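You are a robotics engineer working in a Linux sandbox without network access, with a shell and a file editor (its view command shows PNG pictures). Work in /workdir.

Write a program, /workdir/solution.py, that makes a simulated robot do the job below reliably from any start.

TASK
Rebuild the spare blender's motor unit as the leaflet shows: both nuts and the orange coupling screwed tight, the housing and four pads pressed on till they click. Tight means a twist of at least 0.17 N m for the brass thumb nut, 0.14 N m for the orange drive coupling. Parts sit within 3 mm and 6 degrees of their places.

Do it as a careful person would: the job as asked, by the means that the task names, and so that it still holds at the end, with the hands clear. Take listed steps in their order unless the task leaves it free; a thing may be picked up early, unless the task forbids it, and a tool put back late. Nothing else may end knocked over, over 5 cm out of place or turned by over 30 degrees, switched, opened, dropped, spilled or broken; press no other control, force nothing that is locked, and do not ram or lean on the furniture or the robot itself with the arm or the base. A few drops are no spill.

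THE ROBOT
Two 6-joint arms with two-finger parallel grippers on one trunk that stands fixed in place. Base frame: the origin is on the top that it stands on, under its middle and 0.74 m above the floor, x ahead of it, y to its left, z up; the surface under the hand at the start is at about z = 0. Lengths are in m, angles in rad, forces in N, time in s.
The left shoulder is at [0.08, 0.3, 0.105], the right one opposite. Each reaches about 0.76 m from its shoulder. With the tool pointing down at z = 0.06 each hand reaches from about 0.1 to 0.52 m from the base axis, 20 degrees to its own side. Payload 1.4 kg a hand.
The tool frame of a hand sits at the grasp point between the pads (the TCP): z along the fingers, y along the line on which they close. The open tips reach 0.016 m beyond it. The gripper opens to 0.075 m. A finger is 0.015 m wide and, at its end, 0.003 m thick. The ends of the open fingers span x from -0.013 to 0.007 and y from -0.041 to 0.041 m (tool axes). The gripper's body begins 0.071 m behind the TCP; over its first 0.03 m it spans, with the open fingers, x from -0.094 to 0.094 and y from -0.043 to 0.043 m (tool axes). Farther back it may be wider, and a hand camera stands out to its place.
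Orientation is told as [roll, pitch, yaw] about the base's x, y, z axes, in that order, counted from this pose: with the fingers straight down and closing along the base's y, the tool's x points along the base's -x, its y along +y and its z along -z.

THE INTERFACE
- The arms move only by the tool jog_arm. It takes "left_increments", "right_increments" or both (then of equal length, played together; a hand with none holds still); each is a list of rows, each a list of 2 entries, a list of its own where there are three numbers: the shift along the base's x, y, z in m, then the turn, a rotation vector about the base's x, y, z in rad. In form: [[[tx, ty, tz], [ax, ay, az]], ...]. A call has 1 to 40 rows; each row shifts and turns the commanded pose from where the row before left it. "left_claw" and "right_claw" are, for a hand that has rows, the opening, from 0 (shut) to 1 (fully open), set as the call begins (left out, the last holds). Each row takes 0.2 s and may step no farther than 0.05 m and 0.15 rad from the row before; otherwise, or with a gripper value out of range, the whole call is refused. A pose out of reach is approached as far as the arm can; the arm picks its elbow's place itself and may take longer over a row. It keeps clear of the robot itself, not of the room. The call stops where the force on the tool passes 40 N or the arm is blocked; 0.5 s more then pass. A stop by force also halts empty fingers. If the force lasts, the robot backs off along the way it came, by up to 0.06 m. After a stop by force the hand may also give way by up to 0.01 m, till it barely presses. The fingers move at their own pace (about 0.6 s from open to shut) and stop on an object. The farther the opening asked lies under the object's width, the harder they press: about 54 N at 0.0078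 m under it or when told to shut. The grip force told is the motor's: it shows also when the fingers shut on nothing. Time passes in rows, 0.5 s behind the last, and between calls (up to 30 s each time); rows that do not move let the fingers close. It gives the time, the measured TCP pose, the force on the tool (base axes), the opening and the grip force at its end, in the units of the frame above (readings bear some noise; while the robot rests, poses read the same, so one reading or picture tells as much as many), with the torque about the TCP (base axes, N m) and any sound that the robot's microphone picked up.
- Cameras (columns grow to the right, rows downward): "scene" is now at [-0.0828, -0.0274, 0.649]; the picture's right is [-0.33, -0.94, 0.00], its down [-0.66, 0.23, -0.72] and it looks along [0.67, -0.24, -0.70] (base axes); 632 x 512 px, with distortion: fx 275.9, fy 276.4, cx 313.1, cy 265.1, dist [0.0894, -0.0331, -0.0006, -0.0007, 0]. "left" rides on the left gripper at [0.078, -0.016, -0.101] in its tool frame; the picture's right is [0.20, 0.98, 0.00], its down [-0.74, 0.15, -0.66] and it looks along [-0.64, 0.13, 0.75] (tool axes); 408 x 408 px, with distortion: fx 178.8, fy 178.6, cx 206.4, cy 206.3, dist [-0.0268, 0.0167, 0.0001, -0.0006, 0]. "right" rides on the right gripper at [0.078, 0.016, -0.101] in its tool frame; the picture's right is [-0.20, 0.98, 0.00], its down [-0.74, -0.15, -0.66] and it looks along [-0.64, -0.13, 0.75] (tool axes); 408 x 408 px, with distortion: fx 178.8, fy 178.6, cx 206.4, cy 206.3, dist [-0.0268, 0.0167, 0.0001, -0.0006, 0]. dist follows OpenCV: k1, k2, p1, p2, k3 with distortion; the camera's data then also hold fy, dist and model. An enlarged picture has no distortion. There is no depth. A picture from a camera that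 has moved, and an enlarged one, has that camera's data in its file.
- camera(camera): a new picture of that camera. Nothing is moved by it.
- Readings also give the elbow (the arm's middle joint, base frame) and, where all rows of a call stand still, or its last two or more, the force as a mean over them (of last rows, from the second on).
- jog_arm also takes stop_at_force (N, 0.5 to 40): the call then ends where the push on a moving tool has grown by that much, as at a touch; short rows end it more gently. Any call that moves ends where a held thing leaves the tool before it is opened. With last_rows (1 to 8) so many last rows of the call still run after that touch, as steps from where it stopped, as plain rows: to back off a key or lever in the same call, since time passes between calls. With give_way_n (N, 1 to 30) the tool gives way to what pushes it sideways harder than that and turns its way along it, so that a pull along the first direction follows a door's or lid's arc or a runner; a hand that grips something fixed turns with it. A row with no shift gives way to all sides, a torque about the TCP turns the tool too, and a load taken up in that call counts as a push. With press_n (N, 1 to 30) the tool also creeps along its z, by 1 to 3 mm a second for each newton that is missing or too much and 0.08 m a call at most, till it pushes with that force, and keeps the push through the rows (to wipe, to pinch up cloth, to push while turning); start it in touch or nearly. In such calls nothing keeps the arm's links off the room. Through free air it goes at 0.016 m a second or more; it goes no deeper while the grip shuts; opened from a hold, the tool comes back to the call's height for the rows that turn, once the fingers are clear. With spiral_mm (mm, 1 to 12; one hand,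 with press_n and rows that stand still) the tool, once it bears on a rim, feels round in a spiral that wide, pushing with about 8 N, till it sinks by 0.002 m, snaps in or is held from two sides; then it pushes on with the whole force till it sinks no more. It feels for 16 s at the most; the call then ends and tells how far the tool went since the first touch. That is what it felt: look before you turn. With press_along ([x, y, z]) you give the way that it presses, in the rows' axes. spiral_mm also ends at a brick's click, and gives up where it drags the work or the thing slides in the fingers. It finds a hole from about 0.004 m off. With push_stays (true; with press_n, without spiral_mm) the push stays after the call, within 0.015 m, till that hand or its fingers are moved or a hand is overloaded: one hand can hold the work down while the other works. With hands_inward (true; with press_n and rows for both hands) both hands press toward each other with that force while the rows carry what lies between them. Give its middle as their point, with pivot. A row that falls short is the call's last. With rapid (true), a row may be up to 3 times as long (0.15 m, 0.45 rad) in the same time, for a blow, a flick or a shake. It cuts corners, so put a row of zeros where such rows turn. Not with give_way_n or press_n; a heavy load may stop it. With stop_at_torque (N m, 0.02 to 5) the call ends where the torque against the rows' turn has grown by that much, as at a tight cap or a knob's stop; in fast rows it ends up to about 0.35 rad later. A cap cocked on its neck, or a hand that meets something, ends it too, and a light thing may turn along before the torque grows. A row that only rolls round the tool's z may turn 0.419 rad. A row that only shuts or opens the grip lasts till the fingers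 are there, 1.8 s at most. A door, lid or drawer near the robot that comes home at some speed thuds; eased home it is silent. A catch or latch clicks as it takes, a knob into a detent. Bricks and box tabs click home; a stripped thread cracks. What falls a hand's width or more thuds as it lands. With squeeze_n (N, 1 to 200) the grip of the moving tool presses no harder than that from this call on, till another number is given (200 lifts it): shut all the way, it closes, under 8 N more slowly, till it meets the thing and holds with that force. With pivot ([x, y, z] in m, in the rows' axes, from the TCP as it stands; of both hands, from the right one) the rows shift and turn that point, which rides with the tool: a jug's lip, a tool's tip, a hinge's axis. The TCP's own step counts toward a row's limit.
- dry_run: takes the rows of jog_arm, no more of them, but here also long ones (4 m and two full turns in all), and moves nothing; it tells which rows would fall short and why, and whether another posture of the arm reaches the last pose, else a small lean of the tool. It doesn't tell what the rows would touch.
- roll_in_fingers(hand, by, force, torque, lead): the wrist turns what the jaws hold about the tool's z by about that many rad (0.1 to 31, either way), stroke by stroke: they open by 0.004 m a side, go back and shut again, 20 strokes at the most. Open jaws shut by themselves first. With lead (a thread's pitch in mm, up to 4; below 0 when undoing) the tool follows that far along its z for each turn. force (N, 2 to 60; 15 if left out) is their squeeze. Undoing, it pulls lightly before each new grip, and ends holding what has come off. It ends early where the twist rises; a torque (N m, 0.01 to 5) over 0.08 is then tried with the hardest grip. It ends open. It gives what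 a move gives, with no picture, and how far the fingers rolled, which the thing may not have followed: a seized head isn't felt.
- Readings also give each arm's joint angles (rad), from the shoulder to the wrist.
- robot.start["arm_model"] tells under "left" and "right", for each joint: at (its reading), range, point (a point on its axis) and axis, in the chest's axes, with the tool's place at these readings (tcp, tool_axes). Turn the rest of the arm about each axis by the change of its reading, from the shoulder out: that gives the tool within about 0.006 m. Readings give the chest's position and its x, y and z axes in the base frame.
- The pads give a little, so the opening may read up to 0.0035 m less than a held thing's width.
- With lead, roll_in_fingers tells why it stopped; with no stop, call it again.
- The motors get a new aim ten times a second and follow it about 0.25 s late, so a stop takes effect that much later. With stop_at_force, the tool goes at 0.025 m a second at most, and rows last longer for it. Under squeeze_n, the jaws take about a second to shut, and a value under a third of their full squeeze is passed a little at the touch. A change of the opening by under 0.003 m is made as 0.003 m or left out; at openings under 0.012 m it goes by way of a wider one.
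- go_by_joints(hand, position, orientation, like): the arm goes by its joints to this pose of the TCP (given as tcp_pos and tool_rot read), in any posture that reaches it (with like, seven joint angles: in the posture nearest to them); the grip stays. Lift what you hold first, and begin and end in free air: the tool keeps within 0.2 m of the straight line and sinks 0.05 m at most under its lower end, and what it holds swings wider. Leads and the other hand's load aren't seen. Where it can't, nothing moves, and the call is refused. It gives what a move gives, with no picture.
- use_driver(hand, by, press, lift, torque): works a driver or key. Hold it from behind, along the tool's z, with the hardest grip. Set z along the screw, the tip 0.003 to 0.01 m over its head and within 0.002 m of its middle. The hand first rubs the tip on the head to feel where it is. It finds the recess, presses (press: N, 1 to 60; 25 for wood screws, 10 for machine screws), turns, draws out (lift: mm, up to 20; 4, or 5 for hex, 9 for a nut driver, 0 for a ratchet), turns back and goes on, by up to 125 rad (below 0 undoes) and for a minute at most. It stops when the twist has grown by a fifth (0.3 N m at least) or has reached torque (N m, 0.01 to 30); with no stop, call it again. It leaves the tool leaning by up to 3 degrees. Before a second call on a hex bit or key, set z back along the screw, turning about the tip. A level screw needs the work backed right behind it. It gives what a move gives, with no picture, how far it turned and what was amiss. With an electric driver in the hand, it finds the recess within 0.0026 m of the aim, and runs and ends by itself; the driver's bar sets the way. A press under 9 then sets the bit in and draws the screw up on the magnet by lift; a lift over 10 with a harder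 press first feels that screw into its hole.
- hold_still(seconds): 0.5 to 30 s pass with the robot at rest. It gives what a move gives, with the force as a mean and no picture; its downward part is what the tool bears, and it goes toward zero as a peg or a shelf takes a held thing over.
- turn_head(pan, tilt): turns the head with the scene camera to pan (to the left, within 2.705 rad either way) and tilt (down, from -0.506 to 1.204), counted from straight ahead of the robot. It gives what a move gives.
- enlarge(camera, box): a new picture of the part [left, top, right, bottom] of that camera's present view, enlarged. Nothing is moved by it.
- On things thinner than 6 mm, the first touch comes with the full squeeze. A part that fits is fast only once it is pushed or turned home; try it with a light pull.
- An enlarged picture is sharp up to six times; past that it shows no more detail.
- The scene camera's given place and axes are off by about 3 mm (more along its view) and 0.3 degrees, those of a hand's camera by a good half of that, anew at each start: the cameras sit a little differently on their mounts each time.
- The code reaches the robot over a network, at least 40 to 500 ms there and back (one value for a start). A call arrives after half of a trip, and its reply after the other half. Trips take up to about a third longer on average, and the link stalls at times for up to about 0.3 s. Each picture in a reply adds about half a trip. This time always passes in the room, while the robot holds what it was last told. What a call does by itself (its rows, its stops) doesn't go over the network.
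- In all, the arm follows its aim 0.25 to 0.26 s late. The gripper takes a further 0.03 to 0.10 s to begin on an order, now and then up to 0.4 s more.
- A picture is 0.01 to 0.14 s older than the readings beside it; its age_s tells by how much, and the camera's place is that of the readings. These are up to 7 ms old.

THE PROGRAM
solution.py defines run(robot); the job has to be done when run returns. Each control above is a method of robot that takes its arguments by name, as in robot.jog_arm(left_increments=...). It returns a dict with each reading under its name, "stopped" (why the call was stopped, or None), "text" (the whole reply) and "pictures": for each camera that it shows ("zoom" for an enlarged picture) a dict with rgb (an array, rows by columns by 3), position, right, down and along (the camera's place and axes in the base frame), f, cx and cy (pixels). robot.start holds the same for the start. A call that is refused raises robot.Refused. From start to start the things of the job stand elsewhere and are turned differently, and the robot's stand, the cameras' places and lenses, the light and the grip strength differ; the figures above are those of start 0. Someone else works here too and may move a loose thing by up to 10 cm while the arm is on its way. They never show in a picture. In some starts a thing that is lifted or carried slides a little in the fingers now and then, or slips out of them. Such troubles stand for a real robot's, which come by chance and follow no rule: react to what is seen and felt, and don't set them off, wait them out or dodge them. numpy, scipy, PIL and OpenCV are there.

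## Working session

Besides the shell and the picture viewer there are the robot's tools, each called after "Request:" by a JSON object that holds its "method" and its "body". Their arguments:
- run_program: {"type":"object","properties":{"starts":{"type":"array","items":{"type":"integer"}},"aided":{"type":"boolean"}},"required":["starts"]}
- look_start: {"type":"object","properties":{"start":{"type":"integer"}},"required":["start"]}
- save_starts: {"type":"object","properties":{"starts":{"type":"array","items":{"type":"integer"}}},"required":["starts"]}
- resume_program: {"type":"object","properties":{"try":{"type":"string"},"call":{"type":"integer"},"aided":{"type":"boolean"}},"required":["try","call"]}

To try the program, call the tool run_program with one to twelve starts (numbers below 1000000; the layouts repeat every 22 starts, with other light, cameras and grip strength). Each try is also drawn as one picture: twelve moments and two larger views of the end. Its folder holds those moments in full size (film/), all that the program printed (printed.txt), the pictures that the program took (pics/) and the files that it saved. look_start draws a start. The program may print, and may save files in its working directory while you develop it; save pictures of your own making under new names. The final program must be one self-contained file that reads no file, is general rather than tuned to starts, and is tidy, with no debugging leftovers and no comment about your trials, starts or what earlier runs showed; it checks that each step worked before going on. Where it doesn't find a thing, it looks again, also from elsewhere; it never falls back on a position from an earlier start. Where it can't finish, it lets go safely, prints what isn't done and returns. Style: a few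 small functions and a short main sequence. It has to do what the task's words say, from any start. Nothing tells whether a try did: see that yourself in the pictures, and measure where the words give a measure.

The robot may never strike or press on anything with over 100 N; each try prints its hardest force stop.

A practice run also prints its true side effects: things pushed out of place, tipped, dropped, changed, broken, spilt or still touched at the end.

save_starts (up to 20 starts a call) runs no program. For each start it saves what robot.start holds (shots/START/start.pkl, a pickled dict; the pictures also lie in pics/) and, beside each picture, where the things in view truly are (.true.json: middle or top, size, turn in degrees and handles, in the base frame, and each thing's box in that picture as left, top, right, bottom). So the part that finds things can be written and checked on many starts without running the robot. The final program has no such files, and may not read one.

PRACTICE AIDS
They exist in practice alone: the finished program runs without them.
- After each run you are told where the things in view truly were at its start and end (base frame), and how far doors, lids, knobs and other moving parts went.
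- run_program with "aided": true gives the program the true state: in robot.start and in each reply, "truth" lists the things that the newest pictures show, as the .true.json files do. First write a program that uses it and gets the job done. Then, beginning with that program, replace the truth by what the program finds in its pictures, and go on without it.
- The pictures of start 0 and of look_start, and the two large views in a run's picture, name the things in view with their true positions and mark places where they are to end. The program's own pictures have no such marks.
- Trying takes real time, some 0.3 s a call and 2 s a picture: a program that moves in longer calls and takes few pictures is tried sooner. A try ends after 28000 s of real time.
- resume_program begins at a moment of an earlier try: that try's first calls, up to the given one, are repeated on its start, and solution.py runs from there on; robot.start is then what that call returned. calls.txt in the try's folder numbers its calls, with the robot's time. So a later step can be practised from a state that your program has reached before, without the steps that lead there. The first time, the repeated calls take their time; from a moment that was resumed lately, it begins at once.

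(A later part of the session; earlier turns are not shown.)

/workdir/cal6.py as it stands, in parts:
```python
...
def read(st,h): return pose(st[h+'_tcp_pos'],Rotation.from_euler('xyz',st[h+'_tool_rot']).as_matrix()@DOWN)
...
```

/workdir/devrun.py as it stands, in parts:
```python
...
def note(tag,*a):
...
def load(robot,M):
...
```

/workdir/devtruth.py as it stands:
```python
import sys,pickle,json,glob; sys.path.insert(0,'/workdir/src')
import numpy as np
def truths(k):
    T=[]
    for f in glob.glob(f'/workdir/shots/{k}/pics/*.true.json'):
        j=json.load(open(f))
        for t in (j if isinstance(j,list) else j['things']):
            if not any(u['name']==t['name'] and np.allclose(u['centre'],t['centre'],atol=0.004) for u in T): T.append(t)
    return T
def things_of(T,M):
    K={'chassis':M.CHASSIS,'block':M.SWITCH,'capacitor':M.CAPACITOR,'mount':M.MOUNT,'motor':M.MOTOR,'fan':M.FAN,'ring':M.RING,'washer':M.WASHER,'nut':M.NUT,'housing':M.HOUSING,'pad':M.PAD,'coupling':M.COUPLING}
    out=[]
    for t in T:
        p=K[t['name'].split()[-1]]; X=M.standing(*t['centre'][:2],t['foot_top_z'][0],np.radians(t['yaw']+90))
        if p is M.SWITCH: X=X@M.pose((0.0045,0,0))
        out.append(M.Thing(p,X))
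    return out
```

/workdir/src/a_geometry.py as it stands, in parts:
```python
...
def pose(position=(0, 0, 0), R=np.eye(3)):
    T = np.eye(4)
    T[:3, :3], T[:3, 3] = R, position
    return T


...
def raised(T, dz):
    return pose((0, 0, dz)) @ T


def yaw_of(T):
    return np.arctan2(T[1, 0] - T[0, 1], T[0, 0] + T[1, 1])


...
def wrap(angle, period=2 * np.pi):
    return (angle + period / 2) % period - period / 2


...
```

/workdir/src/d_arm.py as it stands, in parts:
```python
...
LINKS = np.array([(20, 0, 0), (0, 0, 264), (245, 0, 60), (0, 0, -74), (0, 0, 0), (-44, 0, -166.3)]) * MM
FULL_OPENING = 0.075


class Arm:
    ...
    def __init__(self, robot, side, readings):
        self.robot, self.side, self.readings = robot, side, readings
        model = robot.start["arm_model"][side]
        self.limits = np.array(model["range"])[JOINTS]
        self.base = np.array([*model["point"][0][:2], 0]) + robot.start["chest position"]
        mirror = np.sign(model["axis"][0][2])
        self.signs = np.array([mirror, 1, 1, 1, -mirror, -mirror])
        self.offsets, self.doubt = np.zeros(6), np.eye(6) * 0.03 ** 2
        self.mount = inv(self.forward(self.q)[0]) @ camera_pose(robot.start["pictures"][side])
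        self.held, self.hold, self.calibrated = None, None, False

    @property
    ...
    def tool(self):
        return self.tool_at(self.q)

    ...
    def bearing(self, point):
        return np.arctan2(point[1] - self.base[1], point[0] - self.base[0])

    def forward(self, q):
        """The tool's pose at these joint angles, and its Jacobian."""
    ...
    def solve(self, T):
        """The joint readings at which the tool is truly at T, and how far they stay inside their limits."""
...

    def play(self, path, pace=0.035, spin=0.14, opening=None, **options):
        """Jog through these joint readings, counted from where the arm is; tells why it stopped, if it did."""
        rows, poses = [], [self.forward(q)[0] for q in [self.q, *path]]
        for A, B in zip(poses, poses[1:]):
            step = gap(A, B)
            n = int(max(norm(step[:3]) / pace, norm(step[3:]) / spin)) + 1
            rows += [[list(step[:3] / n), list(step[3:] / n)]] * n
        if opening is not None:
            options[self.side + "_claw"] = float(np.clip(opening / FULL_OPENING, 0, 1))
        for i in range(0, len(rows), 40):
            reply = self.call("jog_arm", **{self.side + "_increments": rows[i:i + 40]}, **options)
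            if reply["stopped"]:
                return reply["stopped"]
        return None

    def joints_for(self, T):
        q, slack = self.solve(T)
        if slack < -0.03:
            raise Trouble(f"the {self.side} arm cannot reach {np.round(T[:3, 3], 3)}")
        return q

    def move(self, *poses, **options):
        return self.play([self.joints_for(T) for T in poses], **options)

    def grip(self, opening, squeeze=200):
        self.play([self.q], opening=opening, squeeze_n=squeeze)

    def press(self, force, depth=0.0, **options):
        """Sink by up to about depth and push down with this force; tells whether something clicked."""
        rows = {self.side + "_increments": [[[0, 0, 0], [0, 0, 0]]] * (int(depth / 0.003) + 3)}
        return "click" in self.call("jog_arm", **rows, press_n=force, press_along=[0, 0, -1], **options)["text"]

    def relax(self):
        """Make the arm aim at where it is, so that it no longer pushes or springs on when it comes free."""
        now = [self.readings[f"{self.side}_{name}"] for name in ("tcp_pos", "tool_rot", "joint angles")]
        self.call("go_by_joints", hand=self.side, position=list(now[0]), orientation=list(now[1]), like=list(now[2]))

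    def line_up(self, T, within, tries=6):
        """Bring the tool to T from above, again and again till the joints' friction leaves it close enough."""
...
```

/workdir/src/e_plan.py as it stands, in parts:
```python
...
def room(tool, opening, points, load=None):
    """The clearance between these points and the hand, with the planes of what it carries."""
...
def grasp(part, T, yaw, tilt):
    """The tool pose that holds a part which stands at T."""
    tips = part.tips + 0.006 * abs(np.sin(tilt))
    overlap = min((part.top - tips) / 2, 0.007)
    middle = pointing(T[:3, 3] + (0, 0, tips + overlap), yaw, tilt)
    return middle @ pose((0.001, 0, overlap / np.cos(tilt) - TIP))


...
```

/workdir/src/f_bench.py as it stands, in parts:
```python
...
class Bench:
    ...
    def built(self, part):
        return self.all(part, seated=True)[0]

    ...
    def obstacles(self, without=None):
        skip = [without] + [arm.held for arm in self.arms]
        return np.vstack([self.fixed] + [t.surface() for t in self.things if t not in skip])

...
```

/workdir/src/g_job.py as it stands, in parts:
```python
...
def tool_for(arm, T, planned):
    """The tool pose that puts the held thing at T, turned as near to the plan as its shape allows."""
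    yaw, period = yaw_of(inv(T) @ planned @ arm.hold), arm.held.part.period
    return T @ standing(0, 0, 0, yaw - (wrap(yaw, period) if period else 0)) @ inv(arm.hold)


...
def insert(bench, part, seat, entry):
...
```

View /tmp/a.png

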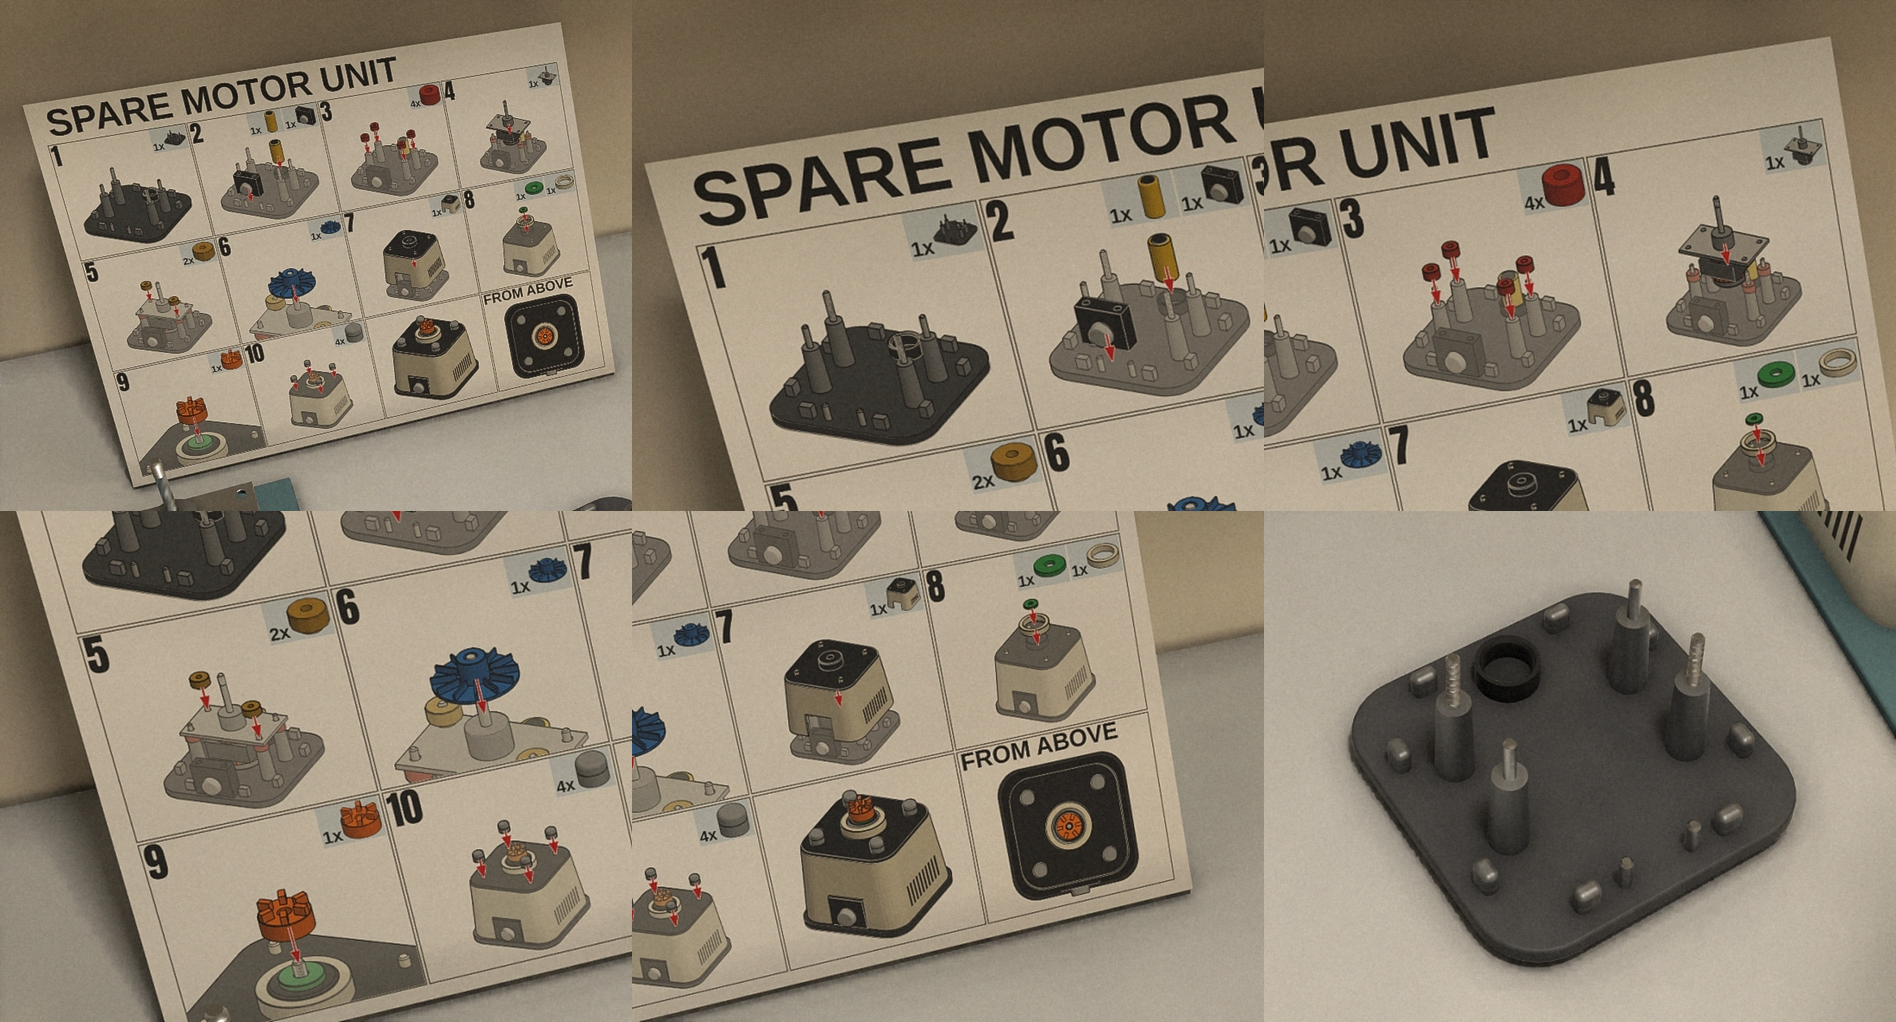

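```bash
cd /workdir && python3 - <<'E'
s=open('src/d_arm.py').read()
s=s.replace('''FULL_OPENING = 0.075
''','''FRICTION = np.array([0.0045, 0.011, 0.01, 0.0055, 0.0045, 0.006])  # how far each joint trails its aim
FULL_OPENING = 0.075
''')
s=s.replace('''        self.held, self.hold, self.calibrated = None, None, False
''','''        self.held, self.hold, self.calibrated, self.aim = None, None, False, self.q
''')
s=s.replace('''    def play(self, path, pace=0.035, spin=0.14, opening=None, **options):
        """Jog through these joint readings, counted from where the arm is; tells why it stopped, if it did."""
        rows, poses = [], [self.forward(q)[0] for q in [self.q, *path]]
''','''    def play(self, path, pace=0.035, spin=0.14, opening=None, origin=None, **options):
        """Jog through these joint readings, from origin or from where the arm is; tells why it stopped, if it did."""
        rows, poses = [], [self.forward(q)[0] for q in [self.q if origin is None else origin, *path]]
''')
s=s.replace('''            if reply["stopped"]:
                return reply["stopped"]
        return None
''','''            if reply["stopped"]:
                break
        self.aim = self.q if reply["stopped"] else path[-1]
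        return reply["stopped"] or ""
''')
s=s.replace('''    def grip(self''','''    def glide(self, poses, **options):
        """Follow the poses closely, each joint aiming ahead by what its friction takes. Relax before the first."""
        path = np.array([self.joints_for(T) for T in poses])
        return self.play(path + FRICTION * np.tanh(np.gradient(path, axis=0) / 0.003), origin=self.aim, **options)

    def grip(self''')
s=s.replace('''orientation=list(now[1]), like=list(now[2]))
''','''orientation=list(now[1]), like=list(now[2]))
        self.aim = aim
''').replace('''        now = [self.readings''','''        aim, now = self.q, [self.readings''')
open('src/d_arm.py','w').write(s)
E
cat > solution.py <<'E'
import sys; sys.path.insert(0,'/workdir')
from devrun import *
import g_job as M
from g_job import *
def run(robot):
    robot,b,label=load(robot,M)
    arm=next(a for a in b.arms if a.held); nut=arm.held; ch=b.built(CHASSIS); seat,entry=NUT.seats[0]; place=b.extra['place']; S=arm.side
    over=lambda h: tool_for(arm,ch.T@raised(seat,h),place)
    def rd(tag,truth=False):
        x=''
        if truth:
            for t in robot.enlarge(camera=S,box=[0,0,408,408]).get('truth',[]):
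                if 'nut' in t['name'] and t['centre'][2]>0.04 or 'chassis' in t['name']: x+=str([*t['centre'][:2],t['foot_top_z'][0],t['yaw']])
        note(tag,(arm.tool[:3,3]-(ch.T@seat)[:3,3]),'yaw %.0f'%np.degrees(yaw_of(arm.tool@pose(R=DOWN))),'F',arm.readings[S+'_ft_force'],'M',arm.readings[S+'_moment'],'w',arm.opening,arm.readings[S+'_finger_force'],x)
    arm.move(over(entry-0.008),pace=0.004); rd('down')
    if gap(over(0),arm.tool)[2]>entry-0.004:
        arm.relax(); arm.press(4,spiral_mm=4); rd('spiral')
    else: arm.move(raised(arm.tool,-0.006))
    arm.relax(); rd('relaxed',1)
    axis=(arm.tool@arm.hold)[:3,3].copy(); axis[2]=(ch.T@seat)[2,3]+0.002
    pts=b.obstacles(); pts=pts[pts[:,2]>axis[2]+0.016]; bearing=arm.bearing(axis)
    at=lambda yaw,dz=0: grasp(NUT,pose(axis+(0,0,dz)),bearing+yaw,0)
    yaws=np.arange(-2,2,0.05); good=[arm.solve(at(y))[1]>0.08 and room(at(y),0.036,pts)>0.005 for y in yaws]
    runs=[[y for y,_ in g] for k,g in itertools.groupby(zip(yaws,good),key=lambda x:x[1]) if k]; note('ranges',[(r[0],r[-1]) for r in runs])
    best=max(runs,key=len); lo,hi=best[0],best[-1]
    now=lambda: wrap(yaw_of(arm.tool@pose(R=DOWN))-bearing)
    def swing(a,c,dz,step=0.4,**o): return arm.glide([at(y,dz) for y in np.linspace(a,c,int(abs(a-c)/step)+2)],rapid=step>0.15,spin=0.44 if step>0.15 else 0.15,**o)
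    stops=0
    for i in range(26):
        swing(now(),hi,0,opening=NUT.width+0.014,squeeze_n=200); rd('back')
        r=swing(hi,lo,-0.004,opening=NUT.width-0.004,stop_at_torque=0.15); rd('TURNED %d'%i,r or i%4==0 or i>15)
        stops=stops+1 if r else 0
        if stops==2: break
    for w,stop in [(0.002,0.15),(0.002,0.3),(0.004,0.3),(0.004,0.5),(0.02,0.2),(0.02,0.3),(0.02,0.45),(0.02,0.6),(0.02,0.9),(0.02,1.3)]:
        y=now(); swing(y,y,0,opening=NUT.width+0.014); swing(y,lo+1,0)
        swing(lo+1,lo+1,0,opening=NUT.width-w); rd('grip %g %g'%(w,stop),1)
        swing(lo+1,lo+0.1,0,0.05,stop_at_torque=stop); rd('   turned',1)
E
```

```text
(no output)
```

Request:
{"method": "resume_program", "body": {"try": "012_start21", "call": 231, "aided": true}}

```text
start 21: the program ran to its end; ended at 695 s after 122 calls; force stops 0; side effects: bd nut1 is still touched; picture: runs/018_start21/film.png
truly, at the start (base frame, m): blender chassis middle [0.334, 0.078, 0.044], turned -112.0 degrees; speed switch block middle [0.301, 0.294, 0.029], turned -89.0 degrees; yellow capacitor middle [0.303, 0.374, 0.029], turned -89.0 degrees; red rubber mount middle [0.217, 0.442, 0.013], turned -89.0 degrees; red rubber mount middle [0.218, 0.382, 0.013], turned -89.0 degrees; red rubber mount middle [0.219, 0.322, 0.013], turned -89.0 degrees; red rubber mount middle [0.221, 0.262, 0.013], turned -89.0 degrees; blender motor middle [0.406, 0.316, 0.072], turned -88.0 degrees; blue cooling fan middle [0.407, 0.456, 0.018], turned -89.0 degrees; cream seat ring middle [0.278, -0.191, 0.014], turned -92.0 degrees; green washer middle [0.357, -0.354, 0.018], turned -92.0 degrees; brass thumb nut middle [0.301, 0.484, 0.015], turned -89.0 degrees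; brass thumb nut middle [0.302, 0.429, 0.015], turned -89.0 degrees; cream housing middle [0.407, -0.207, 0.067], turned -92.0 degrees; grey jug pad middle [0.22, -0.144, 0.016], turned -92.0 degrees; grey jug pad middle [0.217, -0.204, 0.016], turned -92.0 degrees
truly, at the end (base frame, m): blender chassis middle [0.335, 0.078, 0.044], turned -113.0 degrees; speed switch block middle [0.278, 0.102, 0.035], turned 67.0 degrees; yellow capacitor middle [0.383, 0.057, 0.035], turned -141.0 degrees; red rubber mount middle [0.333, 0.13, 0.063], turned -147.0 degrees; red rubber mount middle [0.297, 0.044, 0.063], turned 154.0 degrees; blender motor middle [0.335, 0.079, 0.082], turned -113.0 degrees; cream seat ring middle [0.278, -0.191, 0.014], turned -92.0 degrees; green washer middle [0.357, -0.354, 0.018], turned -92.0 degrees; brass thumb nut middle [0.301, 0.484, 0.015], turned -89.0 degrees; brass thumb nut middle [0.373, 0.112, 0.079], turned 178.0 degrees; cream housing middle [0.407, -0.207, 0.067], turned -92.0 degrees; grey jug pad middle [0.22, -0.144, 0.016], turned -92.0 degrees; grey jug pad middle [0.217, -0.204, 0.016], turned -92.0 degrees; grey jug pad middle [0.215, -0.264, 0.016], turned -92.0 degrees; grey jug pad middle [0.213, -0.324, 0.016], turned -92.0 degrees; orange drive coupling middle [0.278, -0.311, 0.017], turned -92.0 degrees
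```

```bash
cd /workdir; cat runs/018_start21/log.txt | cut -c1-200
```

```text
 486.2 down [-3.6  0.6 31.3] yaw -19 F [2.8, -1.8, 5.2] M [0.07, 0.02, 0.07] w 0.0208 22.8 
 487.2   < jog_arm the left tool went since the first touch: [0.0024, -0.0003, -0.01] | stopped in row 3 (left hand): it sank and bears again, or is held from two sides; the commanded pose is now the 
 492.4 spiral [-1.7 -0.5 21.6] yaw -19 F [-0.6, 0.4, 0.5] M [-0.07, 0.07, 0.06] w 0.0208 22.2 
 493.4 relaxed [-1.7 -0.6 21.5] yaw -19 F [-0.2, 0.4, 0.0] M [-0.07, 0.03, 0.04] w 0.0208 22.2 [0.334, 0.078, 0.0, -112.0][0.372, 0.112, 0.078, -132.0]
 493.4 ranges [(np.float64(-2.0), np.float64(-1.7499999999999998)), (np.float64(-0.5999999999999988), np.float64(-0.09999999999999831)), (np.float64(0.0500000000000016), np.float64(1.9500000000000037)
 496.0 back [ 1.1 -2.9 18.2] yaw 81 F [7.1, -1.8, 1.4] M [0.03, -0.01, -0.06] w 0.0367 0.1 
 498.6 TURNED 0 [-2.5 -0.7 18.2] yaw -27 F [-0.7, 2.3, -0.2] M [-0.02, -0.07, 0.08] w 0.0208 29.4 [0.334, 0.078, 0.0, -112.0][0.372, 0.112, 0.078, 129.0]
 501.0 back [ 0.4 -3.1 18. ] yaw 81 F [5.9, -3.0, 1.6] M [0.03, 0.08, -0.06] w 0.0367 0 
 503.8 TURNED 1 [-3.7  0.2 17.1] yaw -27 F [-0.9, 1.5, 0.1] M [0.01, -0.01, 0.09] w 0.0208 26 
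 506.0 back [ 1.  -2.9 18.1] yaw 81 F [6.9, -3.7, 2.2] M [0.02, 0.03, -0.01] w 0.0367 0 
 508.4 TURNED 2 [-2.1 -0.6 17.8] yaw -27 F [-7.7, 3.7, -0.7] M [0.13, -0.18, 0.12] w 0.022 38 
 510.4 back [ 1.1 -3.  18. ] yaw 81 F [6.2, -1.3, 2.2] M [0.03, 0.08, -0.08] w 0.036 0.1 
 512.5 TURNED 3 [-2.2 -0.6 17.9] yaw -27 F [0.9, -0.7, 0.9] M [0.05, -0.14, 0.1] w 0.0208 29.3 
 514.5 back [ 1.  -3.4 18. ] yaw 81 F [6.5, -3.1, 2.4] M [-0.01, 0.02, -0.02] w 0.0367 0 
 516.8 TURNED 4 [-2.8  0.1 17.6] yaw -27 F [-7.1, 3.1, 0.0] M [0.09, -0.11, 0.07] w 0.0217 38 [0.334, 0.078, 0.0, -112.0][0.372, 0.112, 0.076, 69.0]
 519.4 back [ 0.4 -3.4 18.1] yaw 81 F [0.5, -1.0, -0.9] M [0.0, -0.02, -0.02] w 0.0367 0 
 522.2 TURNED 5 [-2.1 -0.5 18.3] yaw -27 F [-5.9, 4.1, 0.0] M [0.07, -0.15, 0.05] w 0.0213 31.8 
 524.4 back [ 1.3 -3.2 18.5] yaw 81 F [5.4, -1.0, 0.3] M [-0.07, -0.02, -0.09] w 0.0362 0 
 526.8 TURNED 6 [-2.9 -0.  18.3] yaw -27 F [-5.5, 3.4, 0.2] M [0.03, -0.04, 0.1] w 0.0205 28.7 
 528.8 back [ 1.4 -3.1 17.5] yaw 81 F [5.9, -2.6, 1.8] M [0.04, 0.03, -0.07] w 0.0365 0 
 531.6 TURNED 7 [-3.  -0.2 18.1] yaw -27 F [-3.2, 1.6, 0.6] M [0.06, -0.08, 0.08] w 0.0217 38.1 
 533.6 back [ 1.2 -2.8 18.2] yaw 81 F [4.3, -2.2, 2.2] M [0.07, 0.01, -0.06] w 0.0367 0 
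 535.6 TURNED 8 [-1.6 -0.8 17.6] yaw -27 F [-7.0, 3.8, 0.9] M [0.0, -0.18, 0.05] w 0.0208 29 [0.334, 0.078, 0.0, -112.0][0.372, 0.112, 0.075, -4.0]
 538.1 back [ 0.5 -3.8 17.2] yaw 81 F [2.8, -0.7, 0.2] M [-0.03, 0.03, -0.05] w 0.0367 0.1 
 540.5 TURNED 9 [-2.2 -0.4 17.2] yaw -27 F [-7.1, 4.6, 0.4] M [-0.1, -0.01, 0.08] w 0.0217 37.4 
 542.5 back [ 1.4 -3.3 17.4] yaw 81 F [1.5, -0.8, -0.6] M [-0.02, 0.03, -0.06] w 0.0367 0 
 544.6 TURNED 10 [-2.5  0.7 17.4] yaw -27 F [-7.0, 4.1, -1.0] M [0.17, -0.12, 0.08] w 0.0215 32.1 
 546.6 back [ 1.2 -2.9 18. ] yaw 81 F [4.5, -2.5, 2.5] M [-0.03, 0.07, -0.06] w 0.0365 0 
 549.0 TURNED 11 [-2.9 -0.  18. ] yaw -27 F [-6.5, 4.6, 0.3] M [0.06, -0.04, 0.12] w 0.0205 28.7 
 551.0 back [ 1.2 -3.5 17.8] yaw 81 F [6.6, -2.8, 2.2] M [-0.01, 0.09, -0.05] w 0.0365 0 
 553.5 TURNED 12 [-2.  -0.7 17. ] yaw -27 F [-6.2, 4.2, 1.0] M [0.15, -0.2, 0.02] w 0.0217 38.7 [0.334, 0.078, 0.0, -112.0][0.372, 0.112, 0.074, -70.0]
 556.0 back [-0.1 -3.9 17.9] yaw 81 F [1.4, 0.5, 1.2] M [-0.01, 0.08, -0.07] w 0.0367 0 
 558.4 TURNED 13 [-2.9  0.  17.8] yaw -27 F [-3.5, 2.1, 1.8] M [0.02, -0.07, 0.08] w 0.0208 29.2 
 560.4 back [ 1.1 -3.9 17.2] yaw 81 F [3.3, -2.0, 1.0] M [0.04, 0.01, -0.05] w 0.0367 0 
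 562.5 TURNED 14 [-1.9  0.1 17.2] yaw -27 F [-0.2, 0.0, 0.9] M [0.25, -0.12, 0.07] w 0.0217 38.3 
 564.5 back [ 2.1 -2.5 17.6] yaw 81 F [6.6, -3.5, 2.0] M [0.02, 0.07, -0.06] w 0.0367 0 
 567.4 TURNED 15 [-1.3 -0.6 16.9] yaw -27 F [-2.1, 1.7, 0.8] M [0.21, -0.08, 0.08] w 0.0217 38.6 
 569.4 back [ 1.8 -3.2 17.4] yaw 81 F [5.8, -3.3, 1.4] M [0.06, 0.07, -0.07] w 0.0367 0 
 572.3 TURNED 16 [-1.9 -0.5 16.7] yaw -27 F [-2.5, 1.3, 0.9] M [0.11, -0.04, 0.04] w 0.0208 27.4 [0.335, 0.078, 0.0, -112.0][0.372, 0.112, 0.073, -141.0]
 574.7 back [ 1.2 -3.4 17. ] yaw 81 F [5.7, -2.4, 1.6] M [0.05, 0.09, -0.03] w 0.0367 0.1 
 577.1 TURNED 17 [-2.1 -0.2 16.8] yaw -27 F [-7.4, 4.2, 0.4] M [-0.09, -0.15, 0.07] w 0.0217 37.6 [0.335, 0.078, 0.0, -112.0][0.372, 0.112, 0.073, 111.0]
 579.6 back [ 1.6 -3.1 16.5] yaw 81 F [6.5, -3.9, 0.8] M [-0.02, 0.05, -0.06] w 0.0367 0.2 
 582.0 TURNED 18 [-2.4  0.2 15.7] yaw -27 F [-5.4, 2.1, 0.9] M [0.25, -0.14, 0.11] w 0.0208 28.9 [0.335, 0.078, 0.0, -112.0][0.372, 0.112, 0.072, -4.0]
 584.5 back [ 1.6 -3.4 16.7] yaw 81 F [6.6, -3.2, 0.6] M [0.04, 0.03, -0.06] w 0.0367 0 
 586.5 TURNED 19 [-2.5  0.1 16.3] yaw -27 F [-1.6, 0.2, 0.5] M [0.12, 0.07, 0.09] w 0.0217 38.3 [0.335, 0.078, 0.0, -112.0][0.373, 0.112, 0.072, -111.0]
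 588.9 back [ 1.4 -3.2 16.4] yaw 81 F [6.1, -2.4, 0.9] M [0.06, 0.01, -0.04] w 0.0367 0 
 591.3 TURNED 20 [ 1.5 -2.5 15.8] yaw -25 F [-7.1, 3.6, -0.3] M [0.09, -0.11, 0.34] w 0.022 35.1 [0.335, 0.078, 0.0, -112.0][0.373, 0.112, 0.072, -165.0]
 593.7 back [ 2.  -3.5 16.7] yaw 81 F [5.0, -2.8, 1.2] M [0.03, 0.03, -0.05] w 0.0367 0 
 593.7   < jog_arm stopped in row 4 (left hand): the torque grew by the amount asked; the commanded pose is now the measured one
 595.4 TURNED 21 [-3.8 -8.6 16.6] yaw 59 F [4.8, -3.5, 3.0] M [0.07, -0.06, -0.26] w 0.021 30.1 [0.335, 0.078, 0.0, -112.0][0.373, 0.112, 0.072, -150.0]
 597.1 back [ 2.2 -3.1 18.8] yaw 82 F [6.3, -2.8, 1.7] M [0.02, 0.06, -0.1] w 0.0367 0 
 597.1   < jog_arm stopped in row 6 (left hand): the held thing left the tool; the commanded pose is now the measured one
 599.7 TURNED 22 [10.5 -5.5 18.1] yaw -26 F [-1.0, -0.3, 0.7] M [0.12, -0.03, 0.05] w 0.0173 6 [0.335, 0.078, 0.0, -112.0][0.373, 0.112, 0.072, -160.0]
 604.1 grip 0.002 0.15 [-0.5 -1.1 18. ] yaw 30 F [-0.9, 1.2, -0.2] M [-0.08, -0.05, 0.02] w 0.022 16.4 [0.335, 0.078, 0.0, -113.0][0.373, 0.112, 0.072, -160.0]
 611.7    turned [ 1.  -2.1 18.6] yaw -21 F [-5.1, 2.7, 1.0] M [0.04, -0.05, 0.16] w 0.022 16.3 [0.335, 0.078, 0.0, -113.0][0.373, 0.112, 0.072, -160.0]
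 616.1 grip 0.002 0.3 [-0.1 -1.  17.3] yaw 30 F [0.1, -0.6, 0.8] M [0.06, -0.02, 0.04] w 0.022 15.6 [0.335, 0.078, 0.0, -113.0][0.373, 0.112, 0.072, -160.0]
 622.2    turned [ 1.4 -2.  18. ] yaw -21 F [-2.9, 0.7, 0.3] M [0.07, 0.0, 0.18] w 0.022 17.4 [0.335, 0.078, 0.0, -113.0][0.373, 0.112, 0.072, -160.0]
 626.6 grip 0.004 0.3 [ 0.3 -1.2 17.3] yaw 30 F [0.2, -0.9, -1.1] M [0.07, 0.01, 0.06] w 0.0215 38.3 [0.335, 0.078, 0.0, -113.0][0.373, 0.112, 0.072, -160.0]
 626.6   < jog_arm stopped in row 17 (left hand): the torque grew by the amount asked; the commanded pose is now the measured one
 632.9    turned [ 3.2 -1.9 17.6] yaw -7 F [0.5, -0.8, 0.2] M [-0.04, 0.08, 0.05] w 0.0205 28.3 [0.335, 0.078, 0.0, -113.0][0.373, 0.112, 0.072, -162.0]
 637.1 grip 0.004 0.5 [-0.8 -1.9 18.5] yaw 29 F [1.2, -0.6, -0.7] M [-0.04, 0.01, 0.0] w 0.0215 38.1 [0.335, 0.078, 0.0, -113.0][0.373, 0.112, 0.072, -162.0]
 644.3    turned [ 0.6 -1.8 18.8] yaw -20 F [-2.6, 1.5, 0.1] M [0.08, 0.0, 0.34] w 0.0217 34 [0.335, 0.078, 0.0, -113.0][0.373, 0.112, 0.072, -164.0]
 648.7 grip 0.02 0.2 [-0.9 -2.1 18.3] yaw 29 F [0.9, -0.5, 1.6] M [-0.14, -0.08, 0.08] w 0.0213 57.3 [0.335, 0.078, 0.0, -113.0][0.373, 0.112, 0.072, -164.0]
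 648.7   < jog_arm stopped in row 4 (left hand): the torque grew by the amount asked; the commanded pose is now the measured one
 650.6    turned [-1.5 -2.6 18.3] yaw 29 F [3.8, -1.3, -0.3] M [-0.01, -0.02, 0.03] w 0.0213 57.3 [0.335, 0.078, 0.0, -113.0][0.373, 0.112, 0.072, -165.0]
 654.6 grip 0.02 0.3 [-0.3 -1.2 17.7] yaw 30 F [2.4, -1.9, 0.1] M [0.1, 0.06, 0.05] w 0.0213 57.2 [0.335, 0.078, 0.0, -113.0][0.373, 0.112, 0.072, -165.0]
 654.6   < jog_arm stopped in row 4 (left hand): the torque grew by the amount asked; the commanded pose is now the measured one
 656.5    turned [-0.7 -2.  17.5] yaw 30 F [0.8, -0.8, 0.3] M [-0.23, -0.01, 0.04] w 0.021 57.2 [0.335, 0.078, 0.0, -113.0][0.373, 0.112, 0.072, -166.0]
 660.5 grip 0.02 0.45 [ 0.3 -1.4 16.9] yaw 29 F [0.0, 0.0, -0.2] M [0.05, 0.01, 0.06] w 0.021 56.8 [0.335, 0.078, 0.0, -113.0][0.373, 0.112, 0.072, -166.0]
 660.5   < jog_arm stopped in row 4 (left hand): the torque grew by the amount asked; the commanded pose is now the measured one
 662.9    turned [ 0.  -1.7 16.9] yaw 27 F [0.4, -0.3, -1.1] M [0.09, 0.0, 0.1] w 0.021 56.6 [0.335, 0.078, 0.0, -113.0][0.373, 0.112, 0.072, -170.0]
 666.9 grip 0.02 0.6 [ 0.1 -1.2 17.2] yaw 29 F [3.8, -1.5, 0.2] M [-0.04, -0.06, 0.09] w 0.0208 56.9 [0.335, 0.078, 0.0, -113.0][0.373, 0.112, 0.072, -170.0]
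 673.3    turned [ 1.3 -2.1 17.5] yaw -20 F [-3.2, 2.2, 0.4] M [0.1, 0.14, 0.42] w 0.0203 56.8 [0.335, 0.078, 0.0, -113.0][0.373, 0.112, 0.072, -178.0]
 677.7 grip 0.02 0.9 [-0.5 -1.6 17.7] yaw 29 F [-0.9, 0.2, 0.4] M [0.06, 0.09, -0.04] w 0.0205 56.5 [0.335, 0.078, 0.0, -113.0][0.373, 0.112, 0.072, -178.0]
 683.8    turned [ 1.2 -1.9 18.3] yaw -22 F [-2.1, -0.3, -0.2] M [0.19, 0.05, 0.14] w 0.0203 56.6 [0.335, 0.078, 0.0, -113.0][0.373, 0.112, 0.072, 179.0]
 688.2 grip 0.02 1.3 [-1.2 -1.9 16.6] yaw 29 F [-2.7, 2.3, -0.5] M [-0.1, 0.03, -0.03] w 0.021 56.7 [0.335, 0.078, 0.0, -113.0][0.373, 0.112, 0.072, 179.0]
 694.4    turned [-3.2 -0.2 17. ] yaw -22 F [-5.5, 2.6, -0.4] M [0.08, 0.0, 0.11] w 0.0205 56.6 [0.335, 0.078, 0.0, -113.0][0.373, 0.112, 0.072, 178.0]
```

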